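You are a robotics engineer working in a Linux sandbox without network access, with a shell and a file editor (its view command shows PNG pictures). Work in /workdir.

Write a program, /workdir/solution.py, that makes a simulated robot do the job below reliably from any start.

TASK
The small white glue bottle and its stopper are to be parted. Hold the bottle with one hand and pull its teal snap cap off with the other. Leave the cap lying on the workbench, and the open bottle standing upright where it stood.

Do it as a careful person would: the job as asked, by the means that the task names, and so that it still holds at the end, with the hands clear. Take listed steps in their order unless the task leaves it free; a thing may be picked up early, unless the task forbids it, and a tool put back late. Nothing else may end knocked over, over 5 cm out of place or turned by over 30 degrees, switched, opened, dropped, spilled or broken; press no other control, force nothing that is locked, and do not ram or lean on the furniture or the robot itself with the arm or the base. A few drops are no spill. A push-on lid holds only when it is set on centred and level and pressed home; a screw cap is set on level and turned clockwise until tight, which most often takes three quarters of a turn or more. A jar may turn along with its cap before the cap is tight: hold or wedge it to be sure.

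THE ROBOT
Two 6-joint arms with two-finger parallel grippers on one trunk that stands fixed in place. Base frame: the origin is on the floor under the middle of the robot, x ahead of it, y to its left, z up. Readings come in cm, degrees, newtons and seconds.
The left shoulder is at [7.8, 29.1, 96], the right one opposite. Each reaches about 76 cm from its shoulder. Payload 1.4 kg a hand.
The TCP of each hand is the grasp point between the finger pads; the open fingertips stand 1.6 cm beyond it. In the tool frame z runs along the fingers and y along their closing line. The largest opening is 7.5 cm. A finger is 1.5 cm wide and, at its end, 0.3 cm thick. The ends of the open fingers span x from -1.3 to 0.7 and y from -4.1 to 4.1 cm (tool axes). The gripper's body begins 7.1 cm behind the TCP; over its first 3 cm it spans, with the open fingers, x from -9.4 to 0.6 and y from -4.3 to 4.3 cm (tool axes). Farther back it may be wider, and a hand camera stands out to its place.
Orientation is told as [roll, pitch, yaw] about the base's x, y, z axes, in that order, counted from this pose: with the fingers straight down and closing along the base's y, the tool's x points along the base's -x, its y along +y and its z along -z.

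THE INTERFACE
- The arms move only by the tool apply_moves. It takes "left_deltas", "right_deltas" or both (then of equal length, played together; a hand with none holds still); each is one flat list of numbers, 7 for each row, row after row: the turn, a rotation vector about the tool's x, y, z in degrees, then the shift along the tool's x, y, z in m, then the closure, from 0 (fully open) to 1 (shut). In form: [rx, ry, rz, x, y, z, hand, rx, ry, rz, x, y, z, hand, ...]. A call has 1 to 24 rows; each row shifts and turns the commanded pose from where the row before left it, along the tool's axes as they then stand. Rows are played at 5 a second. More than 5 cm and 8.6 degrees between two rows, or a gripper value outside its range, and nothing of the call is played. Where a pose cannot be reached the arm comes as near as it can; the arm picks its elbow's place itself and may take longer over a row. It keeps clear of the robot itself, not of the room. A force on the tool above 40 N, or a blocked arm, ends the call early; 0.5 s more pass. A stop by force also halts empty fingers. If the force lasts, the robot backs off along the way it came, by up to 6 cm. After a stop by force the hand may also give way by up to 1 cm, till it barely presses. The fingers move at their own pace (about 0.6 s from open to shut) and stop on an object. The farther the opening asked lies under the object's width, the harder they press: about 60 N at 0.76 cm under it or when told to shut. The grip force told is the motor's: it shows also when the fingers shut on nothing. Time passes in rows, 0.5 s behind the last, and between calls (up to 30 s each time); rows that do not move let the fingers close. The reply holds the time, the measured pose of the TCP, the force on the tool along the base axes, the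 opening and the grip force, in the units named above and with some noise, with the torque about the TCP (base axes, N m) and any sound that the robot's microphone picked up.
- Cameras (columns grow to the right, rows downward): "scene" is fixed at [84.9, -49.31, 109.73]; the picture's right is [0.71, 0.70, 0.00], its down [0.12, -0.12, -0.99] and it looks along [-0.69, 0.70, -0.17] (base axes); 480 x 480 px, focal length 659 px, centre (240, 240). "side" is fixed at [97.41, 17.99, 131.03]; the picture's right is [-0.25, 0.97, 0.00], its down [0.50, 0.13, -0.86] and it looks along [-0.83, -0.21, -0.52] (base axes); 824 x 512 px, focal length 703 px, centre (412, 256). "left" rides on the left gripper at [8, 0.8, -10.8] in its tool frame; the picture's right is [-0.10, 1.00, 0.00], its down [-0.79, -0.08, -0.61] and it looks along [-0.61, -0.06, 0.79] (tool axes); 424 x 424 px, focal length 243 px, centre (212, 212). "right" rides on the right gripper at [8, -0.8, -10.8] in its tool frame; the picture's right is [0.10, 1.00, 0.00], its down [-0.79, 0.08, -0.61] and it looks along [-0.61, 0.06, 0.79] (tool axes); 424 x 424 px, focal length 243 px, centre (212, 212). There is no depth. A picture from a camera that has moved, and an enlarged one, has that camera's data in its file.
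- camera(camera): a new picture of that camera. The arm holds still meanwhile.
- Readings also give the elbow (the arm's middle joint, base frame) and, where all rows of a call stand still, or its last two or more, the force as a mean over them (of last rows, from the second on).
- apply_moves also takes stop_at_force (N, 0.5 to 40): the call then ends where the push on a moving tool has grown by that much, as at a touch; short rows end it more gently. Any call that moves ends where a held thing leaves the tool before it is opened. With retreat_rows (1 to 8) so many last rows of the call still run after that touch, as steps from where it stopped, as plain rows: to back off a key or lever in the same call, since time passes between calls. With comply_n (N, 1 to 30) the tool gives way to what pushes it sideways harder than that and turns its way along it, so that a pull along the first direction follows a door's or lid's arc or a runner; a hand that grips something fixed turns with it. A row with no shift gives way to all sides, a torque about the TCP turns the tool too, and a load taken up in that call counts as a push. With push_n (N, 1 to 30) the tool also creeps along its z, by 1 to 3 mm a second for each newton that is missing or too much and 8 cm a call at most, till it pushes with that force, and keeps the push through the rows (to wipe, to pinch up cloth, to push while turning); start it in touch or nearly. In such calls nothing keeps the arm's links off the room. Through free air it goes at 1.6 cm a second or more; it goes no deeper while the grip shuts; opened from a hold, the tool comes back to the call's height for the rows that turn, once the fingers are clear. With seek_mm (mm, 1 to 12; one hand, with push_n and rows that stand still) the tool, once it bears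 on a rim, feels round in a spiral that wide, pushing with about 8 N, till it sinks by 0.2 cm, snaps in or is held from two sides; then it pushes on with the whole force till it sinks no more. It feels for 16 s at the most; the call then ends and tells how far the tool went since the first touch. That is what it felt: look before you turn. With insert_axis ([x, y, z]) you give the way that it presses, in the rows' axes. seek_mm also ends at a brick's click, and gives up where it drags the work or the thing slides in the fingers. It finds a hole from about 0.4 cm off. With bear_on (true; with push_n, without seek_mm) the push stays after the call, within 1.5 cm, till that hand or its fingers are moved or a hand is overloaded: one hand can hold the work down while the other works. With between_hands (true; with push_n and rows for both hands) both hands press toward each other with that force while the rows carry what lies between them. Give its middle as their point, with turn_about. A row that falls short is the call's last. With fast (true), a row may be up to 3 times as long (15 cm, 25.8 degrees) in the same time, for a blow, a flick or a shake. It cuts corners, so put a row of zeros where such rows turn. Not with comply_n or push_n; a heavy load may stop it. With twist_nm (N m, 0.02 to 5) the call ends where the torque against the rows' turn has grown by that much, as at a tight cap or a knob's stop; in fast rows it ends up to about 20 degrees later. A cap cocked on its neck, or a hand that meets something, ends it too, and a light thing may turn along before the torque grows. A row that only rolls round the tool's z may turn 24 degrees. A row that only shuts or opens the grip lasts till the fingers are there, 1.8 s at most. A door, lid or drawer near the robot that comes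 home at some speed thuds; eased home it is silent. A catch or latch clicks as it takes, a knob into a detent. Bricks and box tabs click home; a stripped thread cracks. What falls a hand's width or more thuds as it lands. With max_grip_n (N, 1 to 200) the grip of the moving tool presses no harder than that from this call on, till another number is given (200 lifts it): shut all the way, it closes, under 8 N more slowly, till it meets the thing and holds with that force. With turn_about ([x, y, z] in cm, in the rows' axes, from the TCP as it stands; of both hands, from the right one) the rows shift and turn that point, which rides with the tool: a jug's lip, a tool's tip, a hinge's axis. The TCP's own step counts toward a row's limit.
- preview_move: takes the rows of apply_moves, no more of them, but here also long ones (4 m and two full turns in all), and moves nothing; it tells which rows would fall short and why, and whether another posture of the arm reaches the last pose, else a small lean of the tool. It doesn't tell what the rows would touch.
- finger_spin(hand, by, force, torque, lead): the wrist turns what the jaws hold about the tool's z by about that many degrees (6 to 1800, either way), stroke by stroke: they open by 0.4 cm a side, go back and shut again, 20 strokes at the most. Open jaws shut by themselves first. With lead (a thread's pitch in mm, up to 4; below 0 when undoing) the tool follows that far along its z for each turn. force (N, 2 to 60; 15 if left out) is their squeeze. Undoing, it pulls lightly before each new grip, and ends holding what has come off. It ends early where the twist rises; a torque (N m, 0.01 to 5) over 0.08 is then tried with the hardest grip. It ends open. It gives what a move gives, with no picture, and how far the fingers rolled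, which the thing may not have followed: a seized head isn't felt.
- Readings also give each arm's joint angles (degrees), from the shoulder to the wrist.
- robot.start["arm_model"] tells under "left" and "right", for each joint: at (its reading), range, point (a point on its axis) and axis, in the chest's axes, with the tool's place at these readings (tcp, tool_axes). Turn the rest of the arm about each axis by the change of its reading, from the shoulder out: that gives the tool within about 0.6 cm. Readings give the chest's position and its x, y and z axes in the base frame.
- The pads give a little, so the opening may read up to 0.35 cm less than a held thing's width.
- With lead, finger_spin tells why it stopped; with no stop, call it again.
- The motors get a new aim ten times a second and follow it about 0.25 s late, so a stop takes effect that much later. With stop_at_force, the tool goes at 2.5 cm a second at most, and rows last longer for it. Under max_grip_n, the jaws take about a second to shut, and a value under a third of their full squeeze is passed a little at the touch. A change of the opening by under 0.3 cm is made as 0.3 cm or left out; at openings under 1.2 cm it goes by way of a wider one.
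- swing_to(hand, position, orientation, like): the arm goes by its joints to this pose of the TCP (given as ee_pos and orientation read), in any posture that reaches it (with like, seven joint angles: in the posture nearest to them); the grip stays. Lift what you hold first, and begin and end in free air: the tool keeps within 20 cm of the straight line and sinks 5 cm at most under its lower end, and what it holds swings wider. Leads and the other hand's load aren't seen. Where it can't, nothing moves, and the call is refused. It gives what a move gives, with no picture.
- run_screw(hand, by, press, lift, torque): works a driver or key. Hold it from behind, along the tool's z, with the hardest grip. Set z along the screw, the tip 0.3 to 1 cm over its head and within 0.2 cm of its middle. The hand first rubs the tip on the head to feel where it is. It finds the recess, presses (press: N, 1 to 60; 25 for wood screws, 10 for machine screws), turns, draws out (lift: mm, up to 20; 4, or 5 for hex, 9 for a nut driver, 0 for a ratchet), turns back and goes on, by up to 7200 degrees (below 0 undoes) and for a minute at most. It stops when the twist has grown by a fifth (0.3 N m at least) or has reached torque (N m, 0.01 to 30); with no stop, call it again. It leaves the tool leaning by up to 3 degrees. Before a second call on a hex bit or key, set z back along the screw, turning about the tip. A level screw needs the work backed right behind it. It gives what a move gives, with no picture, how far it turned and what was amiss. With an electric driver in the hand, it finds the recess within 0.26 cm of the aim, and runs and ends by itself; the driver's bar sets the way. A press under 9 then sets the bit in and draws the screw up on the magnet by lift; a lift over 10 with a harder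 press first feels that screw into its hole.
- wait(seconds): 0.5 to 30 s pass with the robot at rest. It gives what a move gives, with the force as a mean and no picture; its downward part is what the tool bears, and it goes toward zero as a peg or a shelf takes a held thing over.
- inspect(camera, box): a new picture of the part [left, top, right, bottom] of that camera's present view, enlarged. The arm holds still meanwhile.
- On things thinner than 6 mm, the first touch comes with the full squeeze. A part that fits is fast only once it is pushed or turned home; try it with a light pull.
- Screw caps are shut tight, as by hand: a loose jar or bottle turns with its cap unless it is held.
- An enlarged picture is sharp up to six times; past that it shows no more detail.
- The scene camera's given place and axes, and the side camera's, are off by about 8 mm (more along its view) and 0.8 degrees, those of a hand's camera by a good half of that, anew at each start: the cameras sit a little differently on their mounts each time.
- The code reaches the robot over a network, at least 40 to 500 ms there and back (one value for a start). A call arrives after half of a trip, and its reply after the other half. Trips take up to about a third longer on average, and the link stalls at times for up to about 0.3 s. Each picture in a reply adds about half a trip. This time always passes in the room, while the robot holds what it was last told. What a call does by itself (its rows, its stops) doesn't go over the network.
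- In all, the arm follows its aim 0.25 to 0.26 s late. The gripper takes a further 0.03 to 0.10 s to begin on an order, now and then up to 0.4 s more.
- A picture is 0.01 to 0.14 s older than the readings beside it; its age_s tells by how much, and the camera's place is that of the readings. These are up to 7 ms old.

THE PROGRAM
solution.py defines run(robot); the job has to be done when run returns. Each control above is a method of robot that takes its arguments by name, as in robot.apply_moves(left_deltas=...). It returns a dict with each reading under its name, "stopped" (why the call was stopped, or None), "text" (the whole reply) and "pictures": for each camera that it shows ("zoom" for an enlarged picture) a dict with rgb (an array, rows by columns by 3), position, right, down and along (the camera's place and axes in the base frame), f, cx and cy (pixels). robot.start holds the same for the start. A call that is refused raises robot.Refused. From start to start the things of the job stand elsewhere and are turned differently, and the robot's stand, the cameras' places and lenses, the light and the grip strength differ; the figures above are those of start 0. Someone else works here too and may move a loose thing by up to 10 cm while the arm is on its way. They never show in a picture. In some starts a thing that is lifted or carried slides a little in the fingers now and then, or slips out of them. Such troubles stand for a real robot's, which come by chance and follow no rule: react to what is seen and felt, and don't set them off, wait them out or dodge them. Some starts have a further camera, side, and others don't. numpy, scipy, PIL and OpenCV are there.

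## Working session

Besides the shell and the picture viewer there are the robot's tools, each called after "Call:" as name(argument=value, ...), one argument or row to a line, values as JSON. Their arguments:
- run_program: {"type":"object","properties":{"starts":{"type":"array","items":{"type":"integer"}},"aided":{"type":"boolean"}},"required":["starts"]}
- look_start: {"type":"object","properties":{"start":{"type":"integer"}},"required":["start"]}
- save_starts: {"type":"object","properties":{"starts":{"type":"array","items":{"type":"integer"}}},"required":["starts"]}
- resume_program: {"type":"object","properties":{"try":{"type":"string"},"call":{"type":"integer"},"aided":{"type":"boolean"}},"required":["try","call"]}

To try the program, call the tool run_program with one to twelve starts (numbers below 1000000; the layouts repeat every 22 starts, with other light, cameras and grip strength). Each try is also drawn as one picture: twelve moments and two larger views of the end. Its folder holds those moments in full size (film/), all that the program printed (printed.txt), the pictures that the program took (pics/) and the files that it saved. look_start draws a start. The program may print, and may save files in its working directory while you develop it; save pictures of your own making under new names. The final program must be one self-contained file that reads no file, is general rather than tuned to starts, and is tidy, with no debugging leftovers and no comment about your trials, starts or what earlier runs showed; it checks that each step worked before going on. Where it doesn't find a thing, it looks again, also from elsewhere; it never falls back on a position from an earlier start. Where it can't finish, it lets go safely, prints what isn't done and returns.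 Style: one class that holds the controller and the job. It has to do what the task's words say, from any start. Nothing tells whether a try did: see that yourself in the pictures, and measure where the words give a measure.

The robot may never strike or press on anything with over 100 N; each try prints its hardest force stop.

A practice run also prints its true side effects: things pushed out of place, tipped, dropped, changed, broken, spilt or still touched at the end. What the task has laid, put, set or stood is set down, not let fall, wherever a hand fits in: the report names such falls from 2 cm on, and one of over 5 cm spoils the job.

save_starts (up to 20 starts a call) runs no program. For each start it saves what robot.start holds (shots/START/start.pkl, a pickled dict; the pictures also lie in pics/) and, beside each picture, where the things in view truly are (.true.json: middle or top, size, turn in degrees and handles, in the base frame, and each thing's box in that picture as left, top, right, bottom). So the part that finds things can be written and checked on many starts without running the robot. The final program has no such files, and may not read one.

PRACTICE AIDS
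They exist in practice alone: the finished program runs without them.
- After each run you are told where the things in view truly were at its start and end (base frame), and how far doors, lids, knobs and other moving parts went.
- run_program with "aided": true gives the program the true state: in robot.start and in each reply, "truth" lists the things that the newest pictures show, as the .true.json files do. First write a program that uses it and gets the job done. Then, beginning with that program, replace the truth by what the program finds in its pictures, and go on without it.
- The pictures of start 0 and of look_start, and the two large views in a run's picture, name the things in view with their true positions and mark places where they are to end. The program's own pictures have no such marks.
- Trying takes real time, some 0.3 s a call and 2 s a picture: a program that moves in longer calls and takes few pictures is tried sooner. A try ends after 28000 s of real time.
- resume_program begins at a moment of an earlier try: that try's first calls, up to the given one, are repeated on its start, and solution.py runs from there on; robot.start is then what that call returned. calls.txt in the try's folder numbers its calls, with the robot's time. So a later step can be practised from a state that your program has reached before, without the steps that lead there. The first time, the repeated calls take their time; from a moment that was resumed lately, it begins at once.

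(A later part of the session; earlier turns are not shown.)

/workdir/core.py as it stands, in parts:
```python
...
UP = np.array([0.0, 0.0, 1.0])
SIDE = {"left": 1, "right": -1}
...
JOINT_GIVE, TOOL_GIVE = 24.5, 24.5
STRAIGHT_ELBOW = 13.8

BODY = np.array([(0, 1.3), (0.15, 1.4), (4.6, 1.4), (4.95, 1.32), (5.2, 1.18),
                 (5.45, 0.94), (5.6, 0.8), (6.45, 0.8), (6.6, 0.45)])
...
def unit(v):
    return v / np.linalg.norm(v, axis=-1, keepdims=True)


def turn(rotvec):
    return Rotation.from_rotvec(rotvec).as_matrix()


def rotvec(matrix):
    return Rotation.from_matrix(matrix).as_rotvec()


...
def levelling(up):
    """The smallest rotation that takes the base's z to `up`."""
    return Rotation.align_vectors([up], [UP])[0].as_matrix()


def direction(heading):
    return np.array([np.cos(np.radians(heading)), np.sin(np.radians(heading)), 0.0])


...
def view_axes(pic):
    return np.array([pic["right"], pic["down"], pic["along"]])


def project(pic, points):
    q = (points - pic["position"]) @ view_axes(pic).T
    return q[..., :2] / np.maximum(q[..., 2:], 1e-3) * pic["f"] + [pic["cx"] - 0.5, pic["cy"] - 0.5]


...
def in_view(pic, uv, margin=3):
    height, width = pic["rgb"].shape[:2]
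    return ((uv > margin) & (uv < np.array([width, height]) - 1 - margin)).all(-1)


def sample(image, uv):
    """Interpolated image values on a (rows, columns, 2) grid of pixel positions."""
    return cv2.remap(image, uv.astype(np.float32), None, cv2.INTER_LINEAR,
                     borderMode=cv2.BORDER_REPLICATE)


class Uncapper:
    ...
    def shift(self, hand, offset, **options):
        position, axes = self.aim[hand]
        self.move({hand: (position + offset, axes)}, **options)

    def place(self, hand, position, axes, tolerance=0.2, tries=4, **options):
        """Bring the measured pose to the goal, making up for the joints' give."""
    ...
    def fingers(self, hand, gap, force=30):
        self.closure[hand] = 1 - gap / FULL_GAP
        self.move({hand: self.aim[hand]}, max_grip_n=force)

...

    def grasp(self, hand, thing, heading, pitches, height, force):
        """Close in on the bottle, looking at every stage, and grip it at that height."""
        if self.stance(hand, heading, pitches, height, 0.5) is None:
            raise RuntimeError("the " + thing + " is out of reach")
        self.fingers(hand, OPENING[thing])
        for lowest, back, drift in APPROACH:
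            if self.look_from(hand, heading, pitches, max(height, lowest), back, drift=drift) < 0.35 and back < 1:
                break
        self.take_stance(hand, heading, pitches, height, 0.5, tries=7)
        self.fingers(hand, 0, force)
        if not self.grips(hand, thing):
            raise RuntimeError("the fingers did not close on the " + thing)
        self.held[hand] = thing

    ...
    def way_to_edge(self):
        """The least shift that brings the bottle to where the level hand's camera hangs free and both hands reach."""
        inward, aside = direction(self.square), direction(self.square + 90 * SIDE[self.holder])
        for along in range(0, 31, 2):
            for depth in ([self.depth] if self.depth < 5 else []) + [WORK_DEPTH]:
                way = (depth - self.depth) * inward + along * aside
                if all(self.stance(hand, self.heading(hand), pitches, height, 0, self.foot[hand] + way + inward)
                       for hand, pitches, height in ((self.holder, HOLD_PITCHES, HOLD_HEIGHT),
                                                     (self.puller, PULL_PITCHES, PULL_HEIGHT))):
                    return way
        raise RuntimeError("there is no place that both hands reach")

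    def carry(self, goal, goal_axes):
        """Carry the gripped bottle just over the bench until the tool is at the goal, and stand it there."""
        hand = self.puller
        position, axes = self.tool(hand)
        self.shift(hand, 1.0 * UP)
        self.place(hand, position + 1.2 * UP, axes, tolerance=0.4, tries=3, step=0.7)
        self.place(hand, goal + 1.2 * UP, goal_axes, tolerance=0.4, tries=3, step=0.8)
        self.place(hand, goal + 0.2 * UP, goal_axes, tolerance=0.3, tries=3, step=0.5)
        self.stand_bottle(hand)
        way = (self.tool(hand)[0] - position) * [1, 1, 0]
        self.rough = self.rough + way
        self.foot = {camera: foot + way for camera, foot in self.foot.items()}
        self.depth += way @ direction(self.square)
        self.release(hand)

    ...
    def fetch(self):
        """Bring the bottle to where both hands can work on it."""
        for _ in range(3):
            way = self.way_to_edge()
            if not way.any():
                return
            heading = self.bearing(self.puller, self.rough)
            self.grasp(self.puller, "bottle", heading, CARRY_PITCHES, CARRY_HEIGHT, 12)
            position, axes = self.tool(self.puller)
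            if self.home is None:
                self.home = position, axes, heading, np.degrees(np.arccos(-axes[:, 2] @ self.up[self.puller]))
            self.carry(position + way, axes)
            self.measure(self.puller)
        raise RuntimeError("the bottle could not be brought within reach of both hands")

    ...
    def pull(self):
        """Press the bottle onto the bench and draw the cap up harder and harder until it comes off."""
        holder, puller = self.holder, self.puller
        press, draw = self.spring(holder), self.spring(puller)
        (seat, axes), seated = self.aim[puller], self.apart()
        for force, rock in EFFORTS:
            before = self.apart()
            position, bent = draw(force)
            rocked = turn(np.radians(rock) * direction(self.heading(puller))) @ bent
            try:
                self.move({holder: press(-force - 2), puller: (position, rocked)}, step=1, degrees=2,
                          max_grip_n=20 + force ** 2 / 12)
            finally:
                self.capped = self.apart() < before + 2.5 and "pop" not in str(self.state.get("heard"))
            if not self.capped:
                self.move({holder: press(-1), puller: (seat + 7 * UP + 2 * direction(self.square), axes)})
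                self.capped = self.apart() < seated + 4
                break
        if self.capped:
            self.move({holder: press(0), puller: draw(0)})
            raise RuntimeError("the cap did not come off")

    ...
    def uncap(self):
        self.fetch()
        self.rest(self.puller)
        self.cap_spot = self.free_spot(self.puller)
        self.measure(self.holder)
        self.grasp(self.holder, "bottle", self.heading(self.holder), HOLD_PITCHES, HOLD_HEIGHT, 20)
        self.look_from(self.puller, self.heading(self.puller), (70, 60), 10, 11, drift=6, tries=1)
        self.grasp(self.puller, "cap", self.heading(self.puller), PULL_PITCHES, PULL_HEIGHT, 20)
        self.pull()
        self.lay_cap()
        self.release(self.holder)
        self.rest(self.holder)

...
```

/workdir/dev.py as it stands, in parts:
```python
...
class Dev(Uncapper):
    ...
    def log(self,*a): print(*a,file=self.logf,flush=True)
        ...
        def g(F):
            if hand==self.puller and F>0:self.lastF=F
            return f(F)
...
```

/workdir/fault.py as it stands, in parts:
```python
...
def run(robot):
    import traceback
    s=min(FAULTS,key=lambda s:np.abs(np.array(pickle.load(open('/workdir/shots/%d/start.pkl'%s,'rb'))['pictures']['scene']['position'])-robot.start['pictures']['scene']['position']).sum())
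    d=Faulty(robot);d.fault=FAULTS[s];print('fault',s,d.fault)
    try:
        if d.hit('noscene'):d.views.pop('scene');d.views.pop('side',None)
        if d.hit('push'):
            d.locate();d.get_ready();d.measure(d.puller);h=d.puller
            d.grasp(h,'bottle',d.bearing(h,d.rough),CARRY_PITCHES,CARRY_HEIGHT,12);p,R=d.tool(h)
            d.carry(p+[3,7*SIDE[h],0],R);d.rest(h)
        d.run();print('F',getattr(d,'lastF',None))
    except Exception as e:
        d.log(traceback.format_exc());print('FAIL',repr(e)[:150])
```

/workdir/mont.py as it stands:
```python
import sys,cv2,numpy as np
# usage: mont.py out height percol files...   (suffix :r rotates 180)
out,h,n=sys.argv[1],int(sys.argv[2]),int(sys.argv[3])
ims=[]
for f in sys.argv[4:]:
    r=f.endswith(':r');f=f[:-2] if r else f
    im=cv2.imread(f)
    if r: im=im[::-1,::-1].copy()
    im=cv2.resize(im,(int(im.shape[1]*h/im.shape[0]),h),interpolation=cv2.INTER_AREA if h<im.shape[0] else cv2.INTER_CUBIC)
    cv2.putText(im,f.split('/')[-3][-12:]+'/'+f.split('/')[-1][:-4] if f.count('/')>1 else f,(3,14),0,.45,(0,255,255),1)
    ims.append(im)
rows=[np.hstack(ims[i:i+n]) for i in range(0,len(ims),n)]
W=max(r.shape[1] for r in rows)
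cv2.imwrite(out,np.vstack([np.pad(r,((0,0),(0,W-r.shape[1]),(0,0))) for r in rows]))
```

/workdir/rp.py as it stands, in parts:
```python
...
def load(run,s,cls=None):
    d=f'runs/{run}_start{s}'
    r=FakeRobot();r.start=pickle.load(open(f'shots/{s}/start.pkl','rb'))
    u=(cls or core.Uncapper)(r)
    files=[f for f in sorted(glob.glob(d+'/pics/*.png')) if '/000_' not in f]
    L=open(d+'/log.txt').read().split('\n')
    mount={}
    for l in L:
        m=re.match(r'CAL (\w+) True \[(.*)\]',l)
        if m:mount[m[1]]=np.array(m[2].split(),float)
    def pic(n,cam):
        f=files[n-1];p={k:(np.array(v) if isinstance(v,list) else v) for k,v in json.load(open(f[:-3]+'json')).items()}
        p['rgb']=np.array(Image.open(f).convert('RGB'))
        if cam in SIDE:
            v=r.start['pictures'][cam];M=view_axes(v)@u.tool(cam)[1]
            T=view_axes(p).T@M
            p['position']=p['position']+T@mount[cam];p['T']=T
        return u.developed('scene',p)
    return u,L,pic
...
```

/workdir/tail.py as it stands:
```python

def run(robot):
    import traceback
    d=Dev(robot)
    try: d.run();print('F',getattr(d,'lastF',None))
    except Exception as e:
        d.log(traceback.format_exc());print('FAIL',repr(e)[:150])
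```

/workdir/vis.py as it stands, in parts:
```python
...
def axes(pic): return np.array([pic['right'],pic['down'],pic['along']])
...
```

View /workdir/runs/032_start201/film.png

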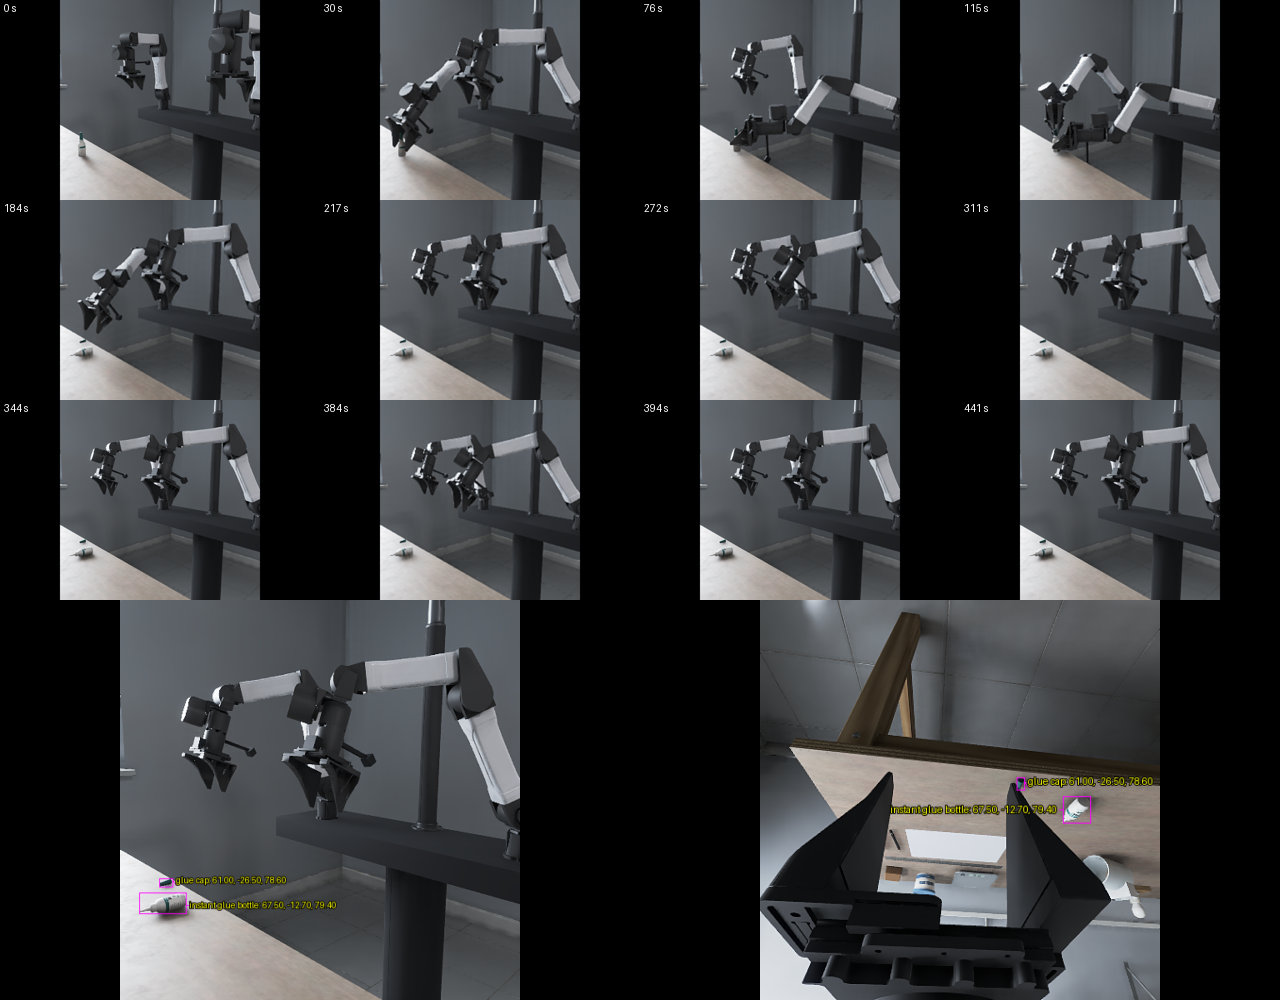

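```bash
cd /workdir && cat > carries.py <<'EOF'
import glob,re,sys,numpy as np
for pat in sys.argv[1:]:
  for d in sorted(glob.glob('runs/%s_*'%pat)):
    L=open(d+'/log.txt').read().split('\n');out=[]
    for i,l in enumerate(L):
        if l.startswith('== carry'):
            z=lambda l:float(re.findall(r'\[([^\]]*)\]',l)[0].split()[2]);g=lambda l:float(re.search(r'gap \S+ (\S+)',l)[1])
            z0=z(L[i-1]);Z=[];G=[]
            for m in L[i+1:]:
                if m.startswith('==') and 'stand' not in m:break
                if m.startswith('mv'):Z.append(z(m)-z0);G.append(g(m))
            out.append('max %.1f end %+.1f grip %4.1f'%(max(Z),Z[-1],min(G)))
    if out:print(d[5:],' | '.join(out))
EOF
python carries.py 018 019 032 033; grep -n -B2 -A14 '== carry' runs/032_start201/log.txt | head -30 | cut -c1-170
```

```text
018_start100 max 2.0 end -0.0 grip 13.7 | max 2.5 end +0.0 grip 14.1
018_start102 max 1.8 end -0.1 grip 13.4 | max 2.8 end +0.0 grip 13.5
018_start103 max 1.6 end +0.1 grip  8.1 | max 2.9 end +0.2 grip 13.6
018_start104 max 1.5 end -0.0 grip 14.4 | max 3.0 end +0.1 grip 14.3
018_start105 max 1.5 end -0.2 grip 12.2 | max 3.5 end +0.2 grip 12.0
018_start107 max 1.0 end +0.7 grip 10.2 | max 3.5 end +0.1 grip 15.2
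018_start108 max 1.7 end -0.1 grip 11.9 | max 3.4 end +0.0 grip 12.8
018_start109 max 1.7 end -0.0 grip 13.9 | max 2.5 end +0.0 grip 14.1
019_start112 max 1.7 end -0.1 grip 12.7 | max 2.5 end +0.0 grip 12.4
019_start113 max 1.9 end -0.2 grip 12.2 | max 3.0 end +0.2 grip  9.7
019_start114 max 1.9 end +0.0 grip 14.2 | max 2.2 end -0.0 grip 14.5
019_start115 max 1.7 end -0.1 grip 14.0 | max 2.7 end +0.1 grip 14.4
019_start117 max 1.2 end -0.1 grip  7.9 | max 4.5 end +0.2 grip 13.6
019_start119 max 1.4 end -0.3 grip 14.7 | max 2.3 end -0.0 grip 14.1
019_start120 max 1.5 end -0.1 grip 13.9 | max 3.0 end +0.0 grip 13.9
019_start121 max 1.8 end -0.1 grip 11.3 | max 2.5 end +0.0 grip 12.1
019_start122 max 1.6 end -0.1 grip 13.7 | max 2.4 end -0.0 grip 13.7
032_start200 max 1.7 end -0.1 grip 13.1 | max 2.7 end +0.0 grip 13.2
032_start201 max 1.8 end -0.2 grip 12.9 | max 3.2 end +3.2 grip  7.1
032_start202 max 1.7 end +1.0 grip  8.0 | max 3.3 end +0.1 grip 14.8
032_start203 max 1.9 end -0.0 grip 13.2 | max 2.5 end +0.1 grip 13.5
032_start205 max 1.2 end -0.1 grip 12.2 | max 3.2 end +0.1 grip 13.1
032_start207 max 2.0 end -0.1 grip 13.7 | max 2.7 end +0.0 grip  7.9
032_start208 max 1.8 end -0.0 grip 14.4 | max 1.9 end -0.1 grip 13.4
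032_start209 max 1.6 end -0.0 grip 12.9 | max 2.7 end +0.1 grip 13.1
032_start210 max 1.8 end -0.2 grip 13.6 | max 3.0 end +0.0 grip 14.5
033_start212 max 1.7 end -0.1 grip 13.0 | max 2.9 end +0.1 grip 14.0
033_start213 max 1.8 end -0.0 grip 13.1 | max 3.0 end +0.4 grip  8.3
033_start214 max 1.6 end +0.1 grip 13.6 | max 2.4 end +0.0 grip 14.2
033_start215 max 1.7 end -0.1 grip 12.1 | max 3.7 end +0.2 grip 13.0
033_start217 max 1.7 end -0.2 grip 14.6 | max 3.2 end +0.0 grip 14.6
033_start218 max 1.6 end -0.0 grip 11.8 | max 3.5 end +0.2 grip 11.3
033_start219 max 1.7 end -0.0 grip 13.6 | max 2.4 end +0.0 grip  9.3
42-  placed [ 0.01  0.   -0.16]
43-mv r t34 [ 66.86 -12.8   83.68] lag [-0.3   0.22 -0.71] [0.1 1.  0.2] F [2.2, 0.1, 0.9] gap 2.71 13.7 q4 67.8 q5 6.3 
44:== carry
45-mv r t35 [ 66.53 -12.89  83.75] lag [-0.63  0.13 -1.64] [-0.1  1.8  0.3] F [-1.0, 0.9, -1.8] gap 2.71 13.8 q4 67.7 q5 7.6 
46-mv r t36 [ 66.86 -12.83  84.8 ] lag [-0.63  0.1  -1.72] [-0.4  1.9  0.2] F [0.2, 0.6, -2.4] gap 2.71 13.6 q4 66.7 q5 8.3 
47-  placed [ 0.   -0.03 -0.08]
48-mv r t39 [ 61.17 -13.04  85.51] lag [-0.12 -0.14 -1.09] [-0.4  1.5  0.3] F [4.8, 1.4, -1.6] gap 2.71 13.9 q4 89.7 q5 -1.8 
49-mv r t40 [ 60.68 -12.82  85.01] lag [-0.1  -0.16 -0.96] [-0.5  1.2  0.3] F [4.2, 1.7, -2.2] gap 2.71 13.6 q4 91.2 q5 -3.0 
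50-  placed [ 0.02 -0.02  0.13]
51-mv r t42 [ 60.68 -12.72  84.86] lag [-0.08 -0.08  0.02] [-0.3  0.5  0.4] F [0.1, 0.6, -0.2] gap 2.71 13.1 q4 91.8 q5 -4.2 
52-mv r t43 [ 60.75 -12.66  84.36] lag [0.01 0.06 0.5 ] [-0.  -0.2  0.3] F [2.0, 0.0, 0.3] gap 2.71 13.7 q4 91.9 q5 -4.9 
53-mv r t44 [ 60.62 -12.81  83.86] lag [-0.03  0.05  0.48] [ 0.1 -0.3  0.1] F [-2.4, -0.9, 1.6] gap 2.71 12.9 q4 91.9 q5 -4.8 
54-  placed [-0.04 -0.01 -0.02]
55-== stand_bottle right
56-mv r t46 [ 60.35 -12.86  83.46] lag [0.21 0.16 0.87] [ 0.2 -1.   0.1] F [-2.6, -0.9, 1.6] gap 2.71 13.2 q4 92.0 q5 -4.2 
57-mv r t47 [ 60.39 -12.98  83.42] lag [0.78 0.2  1.61] [ 0.8 -2.5  0. ] F [0.2, 0.8, 2.2] gap 2.71 13.4 q4 92.0 q5 -4.3 
58-mv r t48 [ 60.36 -12.84  83.49] lag [-0.03  0.09  0.51] [ 0.2 -0.2  0.2] F [-2.4, -1.3, 2.2] gap 2.71 13.0 q4 91.9 q5 -4.2 
--
202-  placed [ 0.03 -0.    0.02]
203-mv r t174 [ 60.05 -12.86  83.49] lag [0.33 0.06 0.58] [ 0.3 -0.5  0. ] F [-2.3, -0.7, 1.3] gap 2.72 14.1 q4 95.1 q5 -8.0 
204:== carry
205-mv r t175 [ 59.96 -12.8   83.56] lag [ 0.24  0.12 -0.35] [ 0.1 -0.3  0.1] F [-3.0, -1.0, -1.8] gap 2.72 13.9 q4 94.8 q5 -7.3 
206-mv r t177 [ 59.59 -13.1   83.77] lag [-0.22 -0.12 -1.27] [-0.4  1.4  0.1] F [-3.6, -0.7, -2.8] gap 2.73 7.1 q4 94.5 q5 -4.8 
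207-mv r t178 [ 59.87 -12.91  84.59] lag [-0.4  -0.17 -1.37] [-0.6  2.   0.1] F [1.5, 0.2, -2.2] gap 2.73 7.8 q4 94.3 q5 -5.2 
208-  placed [-0.18 -0.05 -0.1 ]
209-mv r t181 [ 64.1  -12.57  86.65] lag [0. 0. 0.] [0. 0. 0.] F [-1.3, 0.2, -0.3] gap 0.0 15.0 q4 80.3 q5 1.3 stopped in row 6 (right hand): the held thing left the tool
210-== let_go
211-== release right
212-mv r t182 [ 64.1  -12.57  86.64] lag [ 0.    0.   -0.01] [0. 0. 0.] F [-2.8, -0.8, -0.6] gap 7.46 0.1 q4 80.3 q5 1.3 
213-mv r t184 [ 61.54 -13.15  89.28] lag [ 0.38 -0.01 -0.38] [-0.   0.1  0.1] F [5.5, 0.6, -0.8] gap 7.46 0.0 q4 87.6 q5 1.9 
```

```bash
cd /workdir && python - <<'EOF'
s=open('core.py').read()
def rep(a,b,n=1):
    global s
    assert s.count(a)==n,(s.count(a),a)
    s=s.replace(a,b)
rep('''        self.shift(hand, 1.0 * UP)
        self.place(hand, position + 1.2 * UP, axes, tolerance=0.4, tries=3, step=0.7)
        self.place(hand, goal + 1.2 * UP, goal_axes, tolerance=0.4, tries=3, step=0.8)
''','''        self.shift(hand, 1.0 * UP)
        for share in np.linspace(0, 1, int(np.linalg.norm(goal - position)) + 2):
            self.place(hand, position + share * (goal - position) + 1.2 * UP,
                       turn(share * rotvec(goal_axes @ axes.T)) @ axes, tolerance=0.4, tries=3, step=0.5)
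''')
rep("CARRY_HEIGHT, 12)","CARRY_HEIGHT)",2)
rep("HOLD_HEIGHT, 20)","HOLD_HEIGHT)")
rep("PULL_HEIGHT, 20)","PULL_HEIGHT)")
rep("def grasp(self, hand, thing, heading, pitches, height, force):","def grasp(self, hand, thing, heading, pitches, height):")
rep("self.fingers(hand, 0, force)","self.fingers(hand, 0, GRIP)")
rep("max_grip_n=20 + force ** 2 / 12)","max_grip_n=GRIP + force ** 2 / 12)")
rep("STRAIGHT_ELBOW = 13.8\n","STRAIGHT_ELBOW = 13.8\nGRIP = 20\n")
open('core.py','w').write(s)
f=open('fault.py').read().replace("CARRY_HEIGHT,12)","CARRY_HEIGHT)");open('fault.py','w').write(f)
EOF
cat core.py dev.py tail.py > solution.py
```

```text
(no output)
```

Call:
run_program(
  starts=[201,222,224,225,227,229,230,231,232,234,235,237],
)

```text
start 201: the program ran to its end; ended at 206 s after 153 calls; force stops 0; side effects: none; picture: runs/034_start201/film.png
truly, at the start (base frame, cm): instant glue bottle middle [67.0, -13.0, 82.3], turned -90.0 degrees; glue cap middle [67.0, -13.0, 86.0], turned -90.0 degrees
truly, at the end (base frame, cm): instant glue bottle middle [67.3, -12.9, 82.3], turned -85.0 degrees; glue cap middle [61.7, -26.4, 78.6], turned -81.0 degrees
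F 13

start 222: the program ran to its end; ended at 196 s after 166 calls; force stops 0; side effects: none; picture: runs/034_start222/film.png
truly, at the start (base frame, cm): instant glue bottle middle [62.0, 8.8, 82.3], turned -90.0 degrees; glue cap middle [62.0, 8.8, 86.0], turned -90.0 degrees
truly, at the end (base frame, cm): instant glue bottle middle [62.9, 8.0, 82.3], turned -87.0 degrees; glue cap middle [56.7, 31.0, 78.6], turned -94.0 degrees
Setback: the bottle is out of reach
F 15

start 224: the program ran to its end; ended at 190 s after 149 calls; force stops 0; side effects: none; picture: runs/034_start224/film.png
truly, at the start (base frame, cm): instant glue bottle middle [62.0, -8.6, 82.3], turned -90.0 degrees; glue cap middle [62.0, -8.6, 86.0], turned -90.0 degrees
truly, at the end (base frame, cm): instant glue bottle middle [62.2, -8.6, 82.3], turned -88.0 degrees; glue cap middle [57.1, -31.1, 78.6], turned -91.0 degrees
F 13

start 225: the program ran to its end; ended at 170 s after 140 calls; force stops 0; side effects: none; picture: runs/034_start225/film.png
truly, at the start (base frame, cm): instant glue bottle middle [67.0, -11.3, 82.3], turned -90.0 degrees; glue cap middle [67.0, -11.3, 86.0], turned -90.0 degrees
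truly, at the end (base frame, cm): instant glue bottle middle [67.1, -11.4, 82.3], turned -89.0 degrees; glue cap middle [63.2, -30.8, 78.6], turned -88.0 degrees
F 15

start 227: the program ran to its end; ended at 205 s after 157 calls; force stops 0; side effects: none; picture: runs/034_start227/film.png
truly, at the start (base frame, cm): instant glue bottle middle [72.0, -9.6, 82.3], turned -90.0 degrees
truly, at the end (base frame, cm): instant glue bottle middle [71.6, -9.6, 82.3], turned -89.0 degrees; glue cap middle [67.8, -29.2, 78.6], turned -83.0 degrees
truly, parts that move: compass leg turns from 0 (shut) to 75 (open) degrees: 12 at the start, 12 to 12 on the way, 12 at the end
F 13

start 229: the program ran to its end; ended at 183 s after 153 calls; force stops 0; side effects: none; picture: runs/034_start229/film.png
truly, at the start (base frame, cm): instant glue bottle middle [67.0, 0.2, 82.3], turned -90.0 degrees
truly, at the end (base frame, cm): instant glue bottle middle [66.8, 0.5, 82.3], turned -89.0 degrees; glue cap middle [63.1, 22.3, 78.6], turned -108.0 degrees
F 11

start 230: the program ran to its end; ended at 193 s after 164 calls; force stops 0; side effects: none; picture: runs/034_start230/film.png
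truly, at the start (base frame, cm): instant glue bottle middle [67.0, -5.3, 82.3], turned -90.0 degrees; glue cap middle [67.0, -5.3, 86.0], turned -90.0 degrees
truly, at the end (base frame, cm): instant glue bottle middle [67.2, -5.3, 82.3], turned -89.0 degrees; glue cap middle [62.7, -27.2, 78.6], turned -83.0 degrees
F 15

start 231: the program ran to its end; ended at 229 s after 145 calls; force stops 0; side effects: none; picture: runs/034_start231/film.png
truly, at the start (base frame, cm): instant glue bottle middle [62.0, -12.5, 82.3], turned -90.0 degrees; glue cap middle [62.0, -12.5, 86.0], turned -90.0 degrees
truly, at the end (base frame, cm): instant glue bottle middle [62.3, -12.4, 82.3], turned -90.0 degrees; glue cap middle [57.8, -29.6, 78.6], turned -87.0 degrees
F 15

start 232: the program ran to its end; ended at 190 s after 155 calls; force stops 0; side effects: none; picture: runs/034_start232/film.png
truly, at the start (base frame, cm): instant glue bottle middle [62.0, -9.4, 82.3], turned -90.0 degrees; glue cap middle [62.0, -9.4, 86.0], turned -90.0 degrees
truly, at the end (base frame, cm): instant glue bottle middle [62.0, -9.6, 82.3], turned -89.0 degrees; glue cap middle [56.4, -28.9, 78.6], turned -88.0 degrees
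F 11

start 234: the program ran to its end; ended at 183 s after 144 calls; force stops 0; side effects: none; picture: runs/034_start234/film.png
truly, at the start (base frame, cm): instant glue bottle middle [67.0, -17.9, 82.3], turned -90.0 degrees; glue cap middle [67.0, -17.9, 86.0], turned -90.0 degrees
truly, at the end (base frame, cm): instant glue bottle middle [67.2, -17.5, 82.3], turned -88.0 degrees; glue cap middle [63.9, -31.9, 78.6], turned -85.0 degrees
F 11

start 235: the program ran to its end; ended at 203 s after 141 calls; force stops 0; side effects: none; picture: runs/034_start235/film.png
truly, at the start (base frame, cm): instant glue bottle middle [67.0, -17.1, 82.3], turned -90.0 degrees; glue cap middle [67.0, -17.1, 86.0], turned -90.0 degrees
truly, at the end (base frame, cm): instant glue bottle middle [67.3, -17.0, 82.3], turned -88.0 degrees; glue cap middle [62.6, -30.8, 78.6], turned -81.0 degrees
F 15

start 237: the program ran to its end; ended at 209 s after 148 calls; force stops 0; side effects: none; picture: runs/034_start237/film.png
truly, at the start (base frame, cm): instant glue bottle middle [72.0, 3.0, 82.3], turned -90.0 degrees
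truly, at the end (base frame, cm): instant glue bottle middle [72.1, 2.9, 82.3], turned -89.0 degrees; glue cap middle [69.0, 25.9, 78.6], turned -98.0 degrees
F 17
```

```bash
cd /workdir && python carries.py 034; grep -n -A26 '== carry' runs/034_start201/log.txt | tail -28 | cut -c1-170
```

```text
034_start201 max 1.4 end +0.2 grip 15.3 | max 2.9 end +0.1 grip  0.2
034_start222 max 1.6 end +0.0 grip 17.6 | max 2.2 end +1.1 grip 16.6
034_start224 max 1.7 end -0.1 grip 16.3 | max 2.6 end +0.0 grip 17.0
034_start225 max 1.3 end -0.0 grip 16.1 | max 2.5 end +0.0 grip 15.9
034_start227 max 1.4 end -0.2 grip 15.6 | max 3.2 end +0.1 grip 15.8
034_start229 max 1.9 end -0.5 grip 16.1 | max 3.3 end +0.2 grip 16.5
034_start230 max 1.9 end -0.1 grip 15.5 | max 2.8 end +0.2 grip 15.7
034_start231 max 1.5 end -0.1 grip 15.3 | max 2.2 end +0.1 grip 15.3
034_start232 max 1.7 end -0.1 grip 15.6 | max 2.4 end -0.0 grip 16.1
034_start234 max 1.3 end -0.0 grip 15.6 | max 2.7 end +0.1 grip 15.6
034_start235 max 1.4 end -0.0 grip 16.0 | max 2.9 end +0.1 grip 15.6
034_start237 max 1.5 end -0.3 grip 16.3 | max 2.9 end +0.3 grip 16.5
--
202:== carry
203-mv r t171 [ 60.78 -12.82  83.84] lag [-0.1  0.  -0.4] [ 0.1 -0.2  0.2] F [1.7, 0.8, -1.3] gap 2.69 15.6 q4 92.3 q5 -6.0 
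204-mv r t173 [ 60.24 -12.89  83.93] lag [-0.65 -0.22 -1.46] [-0.5  1.9  0.3] F [-5.0, -1.6, -1.1] gap 2.78 0.2 q4 91.7 q5 -3.1 
205-mv r t175 [ 60.8  -12.73  84.99] lag [-0.64 -0.28 -1.46] [-0.6  2.1  0.2] F [0.1, -0.5, -1.9] gap 2.69 15.7 q4 91.6 q5 -4.3 
206-  placed [ 0.01 -0.06 -0.  ]
207-mv r t176 [ 62.05 -12.44  86.68] lag [-0.25 -0.04  0.23] [ 0.1 -0.1  0. ] F [-3.8, -0.4, -0.5] gap 2.69 15.6 q4 88.9 q5 -3.8 
208-mv r t178 [ 61.63 -12.6   85.11] lag [-0.27  0.03  0.35] [ 0.1 -0.2  0.2] F [-6.1, -1.6, 0.3] gap 2.69 15.8 q4 88.8 q5 -3.1 
209-  placed [-0.03  0.07  0.12]
210-mv r t179 [ 62.59 -12.73  85.07] lag [-0.21 -0.03  0.42] [ 0.1 -0.5  0.1] F [-6.0, -1.9, 1.5] gap 2.69 16.1 q4 85.5 q5 -1.5 
211-  placed [ 0.07 -0.06  0.07]
212-mv r t181 [ 63.35 -12.6   84.94] lag [-0.25  0.04  0.36] [ 0.  -0.1  0.2] F [-9.9, -3.2, 0.0] gap 2.69 16.3 q4 81.5 q5 1.2 
213-  placed [-0.04  0.07 -0.06]
214-mv r t182 [ 64.28 -12.79  85.05] lag [-0.23 -0.07  0.41] [ 0.1 -0.2  0.1] F [-5.7, -1.3, 0.7] gap 2.69 16.2 q4 78.6 q5 2.3 
215-  placed [ 0.02 -0.11  0.05]
216-mv r t183 [ 65.12 -12.6   85.01] lag [-0.23  0.01  0.42] [-0.  -0.4 -0.1] F [-5.7, -2.3, 0.5] gap 2.69 15.7 q4 74.7 q5 4.2 
217-  placed [-0.01  0.08  0.01]
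218-mv r t184 [ 65.95 -12.6   84.99] lag [-0.28  0.09  0.4 ] [-0.  -0.3 -0. ] F [-10.3, -2.1, -0.3] gap 2.69 15.6 q4 70.5 q5 6.8 
219-  placed [-0.04  0.08 -0.02]
220-mv r t186 [ 66.9  -12.58  85.1 ] lag [-0.24  0.19  0.49] [-0.  -0.3 -0. ] F [-7.9, -2.3, 0.6] gap 2.69 15.8 q4 66.1 q5 8.9 
221-  placed [0.04 0.1  0.09]
222-mv r t187 [ 67.11 -12.71  84.46] lag [0.01 0.16 0.94] [ 0.1 -0.5  0.1] F [-0.5, 0.7, 1.5] gap 2.69 15.8 q4 66.1 q5 7.9 
223-mv r t189 [ 66.95 -12.72  83.9 ] lag [0.1  0.12 0.83] [ 0.2 -0.7  0.1] F [1.6, 1.2, 0.9] gap 2.69 15.9 q4 67.3 q5 6.6 
224-  placed [ 0.09 -0.04 -0.11]
225-== stand_bottle right
226-mv r t190 [ 67.04 -12.7   83.84] lag [0.7  0.28 1.67] [ 0.7 -2.6  0.1] F [-0.2, 0.8, 2.1] gap 2.69 15.4 q4 67.6 q5 5.8 
227-mv r t192 [ 67.04 -12.68  83.78] lag [1.23 0.45 2.5 ] [ 1.2 -4.2  0.1] F [0.7, 1.0, 4.3] gap 2.69 15.6 q4 67.6 q5 5.8 
228-mv r t193 [ 67.12 -12.68  83.91] lag [0.54 0.23 1.29] [ 0.6 -2.1  0.1] F [9.3, 3.0, 1.9] gap 2.69 15.1 q4 67.7 q5 5.5 
```

```bash
cd /workdir && grep -n -B22 -A3 '== let_go' runs/034_start222/log.txt | cut -c1-200; grep -n -A22 '== carry' runs/034_start222/log.txt | tail -24 | cut -c1-170
```

```text
67-mv l t44 [55.6   8.06 82.81] lag [ 0.08 -0.11  0.43] [-0.5 -0.5  0.1] F [-1.7, 0.0, 1.8] gap 7.5 0.1 q4 99.1 q5 -5.8 
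68-mv l t46 [52.95  9.14 85.11] lag [ 0.21 -0.15 -0.35] [-0.3 -0.  -0. ] F [4.0, -0.7, -3.1] gap 7.5 0.1 q4 105.9 q5 -4.3 
69-  placed [ 0.13 -0.04 -0.78]
70-mv l t48 [49.75 10.59 94.38] lag [-0.1   0.09 -0.86] [ 0.1  1.  -0.2] F [0.7, 0.9, -2.2] gap 7.5 0.1 q4 104.6 q5 12.8 
71-  placed [-0.31  0.24 -0.51]
72-== measure left
73-mv l t49 [46.18 12.52 88.6 ] lag [-0.09 -0.17 -0.47] [0.1 0.8 0.2] F [4.8, -1.8, -1.6] gap 7.5 0.0 q4 130.5 q5 -15.6 
74-  placed [ 0.02 -0.26  0.39]
75-FIT 10 left ('0.98', array([56.38,  8.06, 78.72]), 'd', array([0.45, 0.11, 0.09]), array([1. , 0.2]), 'teal 0.34 0.36 -0.08')
76-EDGE (np.float64(3.2999999999996774), np.float64(0.0))
77-== way_to_edge
78-  -> [0. 0. 0.]
79-mv l t52 [34.83 28.43 98.5 ] lag [-0.03 -0.01 -0.45] [-0.4  0.7 -0.3] F [-0.2, -0.4, -2.6] gap 7.5 0.1 q4 110.3 q5 54.8 
80-  placed [0.06 0.16 0.02]
81-== free_spot left
82-  -> [57.08 31.06 78.62]
83-== measure right
84-mv r t54 [46.38 -0.44 86.02] lag [ 0.27 -0.1   0.51] [ 0.2 -0.5 -0.4] F [0.4, 0.2, 1.8] gap 7.5 0.0 q4 117.4 q5 -18.2 
85-  placed [ 0.43 -0.15  0.04]
86-FIT 13 right ('0.95', array([56.13,  9.09, 77.88]), 'd', array([1.51, 2.88, 1.39]), array([1.7, 0.7]), 'teal 0.44 0.38 -0.00')
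87-EDGE (np.float64(15.599999999999852), np.float64(-0.0))
88-== grasp right bottle 40.0 2.0
89:== let_go
90-== release left
91-mv l t56 [34.85 28.44 98.54] lag [-0.01  0.   -0.41] [-0.4  0.7 -0.3] F [0.6, -0.8, -1.7] gap 7.5 0.1 q4 110.3 q5 54.8 
92-  placed [0.08 0.17 0.06]
--
236:== carry
237-mv l t164 [55.66  7.74 82.99] lag [-0.16  0.15 -0.57] [-0.1  0.1 -0.1] F [0.3, 1.0, -1.4] gap 2.7 18.9 q4 98.8 q5 -5.9 
238-mv l t166 [55.53  7.86 83.52] lag [-0.37  0.26 -1.15] [ 0.4  1.2 -0.1] F [2.0, -0.1, -3.0] gap 2.7 19.3 q4 98.2 q5 -3.8 
239-mv l t167 [55.7   7.78 84.24] lag [-0.41  0.29 -1.01] [0.5 1.5 0. ] F [3.1, -0.1, -3.1] gap 2.7 18.4 q4 98.1 q5 -3.8 
240-  placed [-0.04  0.03  0.14]
241-mv l t168 [56.54  7.61 85.06] lag [-0.47  0.1  -0.05] [-0.   0.3  0.2] F [-2.9, 2.1, 0.8] gap 2.7 18.9 q4 96.8 q5 -4.0 
242-mv l t169 [56.62  7.73 84.27] lag [-0.46  0.03  0.12] [-0.1 -0.1 -0. ] F [-5.4, 1.1, 1.0] gap 2.7 18.9 q4 96.2 q5 -3.8 
243-  placed [ 0.01 -0.07  0.17]
244-mv l t170 [57.63  7.79 84.22] lag [-0.3  -0.03  0.25] [-0.2 -0.1  0.1] F [-4.3, 1.3, 0.7] gap 2.7 19.2 q4 92.6 q5 -1.8 
245-  placed [ 0.16 -0.06  0.12]
246-mv l t171 [58.34  7.86 84.16] lag [-0.3  -0.07  0.31] [-0.4 -0.3  0.2] F [-4.7, 1.4, 0.3] gap 2.68 17.1 q4 90.6 q5 -1.1 
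247-  placed [ 0.   -0.04  0.06]
248-mv l t173 [59.23  7.86 84.13] lag [-0.27 -0.16  0.35] [-0.4 -0.2  0.2] F [-5.1, 2.0, 0.7] gap 2.68 16.6 q4 87.0 q5 1.0 
249-  placed [ 0.03 -0.09  0.04]
250-mv l t174 [60.07  8.05 84.13] lag [-0.27 -0.11  0.38] [-0.3 -0.3  0.3] F [-6.7, 1.4, -0.5] gap 2.68 16.6 q4 84.5 q5 2.2 
251-  placed [0.   0.05 0.04]
252-mv l t175 [60.97  8.1  84.15] lag [-0.23 -0.06  0.44] [-0.5 -0.4  0.1] F [-6.3, 1.8, -0.2] gap 2.68 16.9 q4 81.4 q5 3.4 
253-  placed [0.04 0.05 0.06]
254-mv l t176 [61.88  7.96 84.16] lag [-0.15 -0.2   0.51] [-0.5 -0.6  0. ] F [-6.6, 2.0, -0.1] gap 2.68 17.2 q4 77.5 q5 5.5 
255-  placed [ 0.08 -0.14  0.07]
256-mv l t178 [62.17  7.92 84.12] lag [ 0.22 -0.38  1.54] [-0.8 -1.5 -0.1] F [-0.1, 0.4, 3.5] gap 2.68 17.5 q4 77.8 q5 4.2 
257-mv l t179 [62.37  7.92 84.07] lag [ 0.79 -0.56  2.52] [-1.6 -2.9 -0.4] F [-2.0, 0.1, 4.0] gap 2.68 16.9 q4 77.9 q5 3.3 
258-mv l t180 [62.44  7.82 84.01] lag [ 1.43 -0.84  3.44] [-2.4 -4.8 -0.5] F [-0.4, -0.6, 5.6] gap 2.68 17.8 q4 78.2 q5 2.5 
```

```bash
cd /workdir && ls runs/034_start222/pics | grep -v json | tr '\n' ' '; grep -E ' 5[3-6]\.[0-9] s' runs/034_start222/calls.txt; python mont.py pics/a.png 424 3 $(ls runs/034_start222/pics/0[4-7]*_right.png runs/034_start222/pics/0[4]*_left.png | head -3 | sed 's/$/:r/')
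```

```text
000_left.png 000_right.png 000_scene.png 000_side.png 001_scene.png 002_zoom.png 004_zoom.png 006_zoom.png 009_zoom.png 010_left.png 014_zoom.png 019_zoom.png 022_zoom.png 053_zoom.png 054_left.png 056_left.png 059_zoom.png 060_right.png 067_scene.png 068_zoom.png 072_zoom.png 074_left.png 076_left.png 079_zoom.png 080_right.png 086_zoom.png 089_zoom.png 091_zoom.png 098_zoom.png 101_zoom.png 104_zoom.png 106_zoom.png 120_left.png 147_zoom.png 148_left.png 149_zoom.png 153_zoom.png 159_zoom.png 162_zoom.png 189_zoom.png 190_left.png 193_left.png 49 54.5 s apply_moves
50 54.6 s inspect
51 54.7 s camera
52 55.9 s apply_moves
53 56.8 s apply_movesls: cannot access 'runs/034_start222/pics/0[4]*_left.png': No such file or directory
```

View /workdir/pics/a.png

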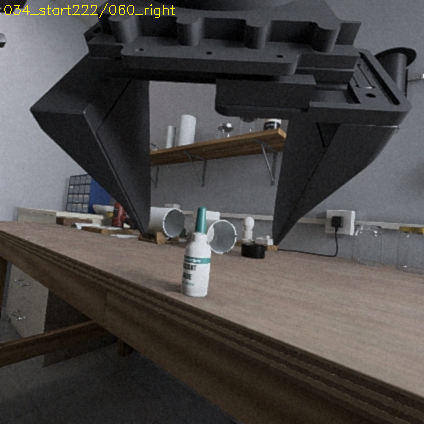

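```bash
cd /workdir && cat > edges.py <<'EOF'
import glob,re,sys,json,pickle,numpy as np,cv2
from core import *
from PIL import Image
def arr(s):return np.array(s.replace(',',' ').split(),float)
D=[]
for d in sorted(sum([glob.glob('runs/%s_*'%p) for p in '017 018 019 032 033 034'.split()],[])):
    L=open(d+'/log.txt').read().split('\n')
    P=[p for p in sorted(glob.glob(d+'/pics/*.png')) if '/000_' not in p]
    mount={}
    for i,l in enumerate(L):
        if l.startswith('CAL') and 'True' in l:mount[l.split()[1]]=arr(re.findall(r'\[([^\]]*)\]',l)[0])
        if l.startswith('EDGE') and L[i-1].startswith('FIT') and 'None' not in L[i-1]:
            f=L[i-1];n=int(f.split()[1]);hand=f.split()[2];a=[arr(x) for x in re.findall(r'\[([^\]]*)\]',f)]
            if n>=len(P) or hand not in P[n]:print('skip',d,n);continue
            j=json.load(open(P[n][:-3]+'json'));pic={k:np.array(j[k]) for k in('position','right','down','along','f','cx','cy')}
            s=SIDE[hand];C=np.array([[-.1*s,1,0],[-.79,-.08*s,-.61],[-.61,-.06*s,.79]])
            pic['position']=pic['position']+view_axes(pic).T@C@mount.get(hand,np.zeros(3))
            pic['rgb']=np.array(Image.open(P[n]))[...,:3]
            up=unit(np.r_[np.radians(a[2]),1]);m=re.search(r'float64\(([^)]*)\)',l)
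            D.append(dict(name=P[n],pic=pic,foot=a[0],up=up,got=float(m[1]) if m else None))
pickle.dump(D,open('edges.pkl','wb'));print(len(D))
EOF
python edges.py
cat > edges2.py <<'EOF'
import pickle,sys,numpy as np,cv2
from core import *
from multiprocessing import Pool
D=pickle.load(open('edges.pkl','rb'))
def prof(e,off):
    pic,up,spot=e['pic'],e['up'],e['foot']
    light=np.log(cv2.GaussianBlur(pic['rgb'].astype(np.float32),(0,0),.8).mean(2)+off)
    depths,along=np.arange(-26,.5,.1),np.arange(-16,16.1,.5);S=[]
    for heading in np.arange(-20,20.1,.5):
        inward=levelling(up)@direction(heading)
        uv=project(pic,spot+depths[:,None,None]*inward+along[:,None]*np.cross(up,inward))
        values,visible=sample(light,uv),in_view(pic,uv);visible=visible[8:]&visible[:-8]
        rise=np.clip(values[8:]-values[:-8],-.1,1)+np.clip(values[5:-3]-values[3:-5],-.1,1)
        S.append((rise*visible).sum(1)/np.maximum(visible.sum(1),20))
    s=np.max(S,0);dd=-depths[4:-4];k=s.argmax();far=np.abs(dd-dd[k])>1.5;k2=np.where(far,s,-1).argmax()
    return dd[k],s[k],dd[k2],s[k2]
def job(e):return [prof(e,o) for o in (10,40,100)]
R=np.array(Pool(8).map(job,D));np.set_printoptions(precision=2,suppress=True,linewidth=200)
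for k in range(3):
    r=R[:,k];print('off',k,'min score',np.sort(r[:,1])[:4],'worst ratios',np.sort(r[:,3]/r[:,1])[::-1][:10])
for i in np.argsort(-R[:,0,3]/R[:,0,1])[:10]:print(D[i]['name'][5:],D[i]['got'],R[i].ravel())
print([ (D[i]['name'][5:],R[i].ravel()) for i in range(len(D)) if np.ptp(R[i,:,0])>.35])
EOF
python edges2.py
```

```text
319
off 0 min score [0.97 1.04 1.07 1.08] worst ratios [0.96 0.91 0.8  0.8  0.79 0.78 0.77 0.77 0.75 0.75]
off 1 min score [0.7  0.75 0.8  0.82] worst ratios [0.96 0.83 0.66 0.59 0.57 0.55 0.54 0.53 0.52 0.52]
off 2 min score [0.45 0.49 0.52 0.54] worst ratios [0.9  0.77 0.59 0.5  0.48 0.47 0.46 0.46 0.45 0.44]
034_start222/pics/060_right.png 15.599999999999852 [15.6   1.13  3.3   1.09  3.3   0.8  15.6   0.76  3.3   0.52 15.6   0.47]
018_start111/pics/018_right.png 4.299999999999692 [ 4.3   1.29 18.    1.17  4.3   1.   18.    0.83  4.3   0.69 18.    0.53]
032_start205/pics/129_right.png 3.199999999999676 [3.2  1.38 7.2  1.1  3.3  1.16 7.1  0.66 3.2  0.84 7.1  0.37]
034_start235/pics/127_right.png 3.5999999999996817 [3.5  1.38 7.3  1.11 3.6  1.14 7.3  0.67 3.5  0.83 7.3  0.38]
033_start214/pics/121_left.png 3.5999999999996817 [3.6  1.61 7.   1.28 3.6  1.41 7.   0.68 3.6  0.99 7.   0.35]
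017_start31/pics/135_left.png 3.0999999999996746 [3.1  1.5  6.6  1.17 3.1  1.34 6.6  0.7  3.1  0.97 6.6  0.39]
019_start113/pics/143_right.png 3.899999999999686 [3.9  1.49 7.9  1.16 3.9  1.29 7.9  0.64 3.9  0.91 7.8  0.35]
032_start206/pics/016_right.png 3.2999999999996774 [ 3.3   1.26 16.6   0.98  3.2   0.97 16.6   0.64  3.2   0.65 16.7   0.39]
032_start205/pics/050_left.png 3.399999999999679 [ 3.4   1.41  7.    1.06  3.4   1.22 14.5   0.67  3.4   0.86 14.5   0.43]
017_start31/pics/054_left.png 3.0999999999996746 [3.1  1.5  6.5  1.13 3.1  1.33 6.5  0.66 3.1  0.93 6.5  0.36]
[('034_start222/pics/060_right.png', array([15.6 ,  1.13,  3.3 ,  1.09,  3.3 ,  0.8 , 15.6 ,  0.76,  3.3 ,  0.52, 15.6 ,  0.47]))]
```

```bash
cd /workdir && python - <<'EOF'
s=open('edges2.py').read()
s=s.replace("far=np.abs(dd-dd[k])>1.5;","k=np.where(dd<12,s,-1).argmax();far=dd<dd[k]-1.2;")
s=s[:s.index('for i in np.argsort')]+"for i in np.argsort(-R[:,1,3]/R[:,1,1])[:6]:print(D[i]['name'][5:],D[i]['got'],R[i].ravel())\n"
open('edges3.py','w').write(s)
EOF
python edges3.py
```

```text
off 0 min score [0.97 1.04 1.07 1.08] worst ratios [0.41 0.37 0.36 0.36 0.34 0.32 0.31 0.31 0.31 0.29]
off 1 min score [0.7  0.75 0.8  0.82] worst ratios [0.41 0.36 0.36 0.36 0.35 0.33 0.32 0.31 0.29 0.29]
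off 2 min score [0.45 0.49 0.52 0.54] worst ratios [0.43 0.38 0.38 0.37 0.36 0.33 0.32 0.3  0.3  0.3 ]
033_start216/pics/016_right.png 2.199999999999662 [2.2  0.97 1.   0.4  2.1  0.7  0.9  0.29 2.1  0.45 0.9  0.19]
018_start106/pics/010_left.png 2.199999999999662 [2.2  1.15 1.   0.42 2.2  0.94 1.   0.34 2.2  0.65 1.   0.24]
018_start106/pics/016_right.png 1.999999999999659 [2.   1.25 0.8  0.45 2.   1.06 0.8  0.39 2.   0.75 0.8  0.28]
033_start216/pics/010_left.png 2.299999999999663 [2.3  1.04 1.1  0.38 2.2  0.75 1.   0.27 2.2  0.49 1.   0.18]
033_start216/pics/101_left.png 1.999999999999659 [2.   1.14 0.8  0.39 2.   0.86 0.8  0.3  2.   0.56 0.8  0.2 ]
034_start222/pics/074_left.png 3.4999999999996803 [3.5  1.07 2.3  0.35 3.5  0.83 2.3  0.27 3.5  0.57 2.3  0.19]
```

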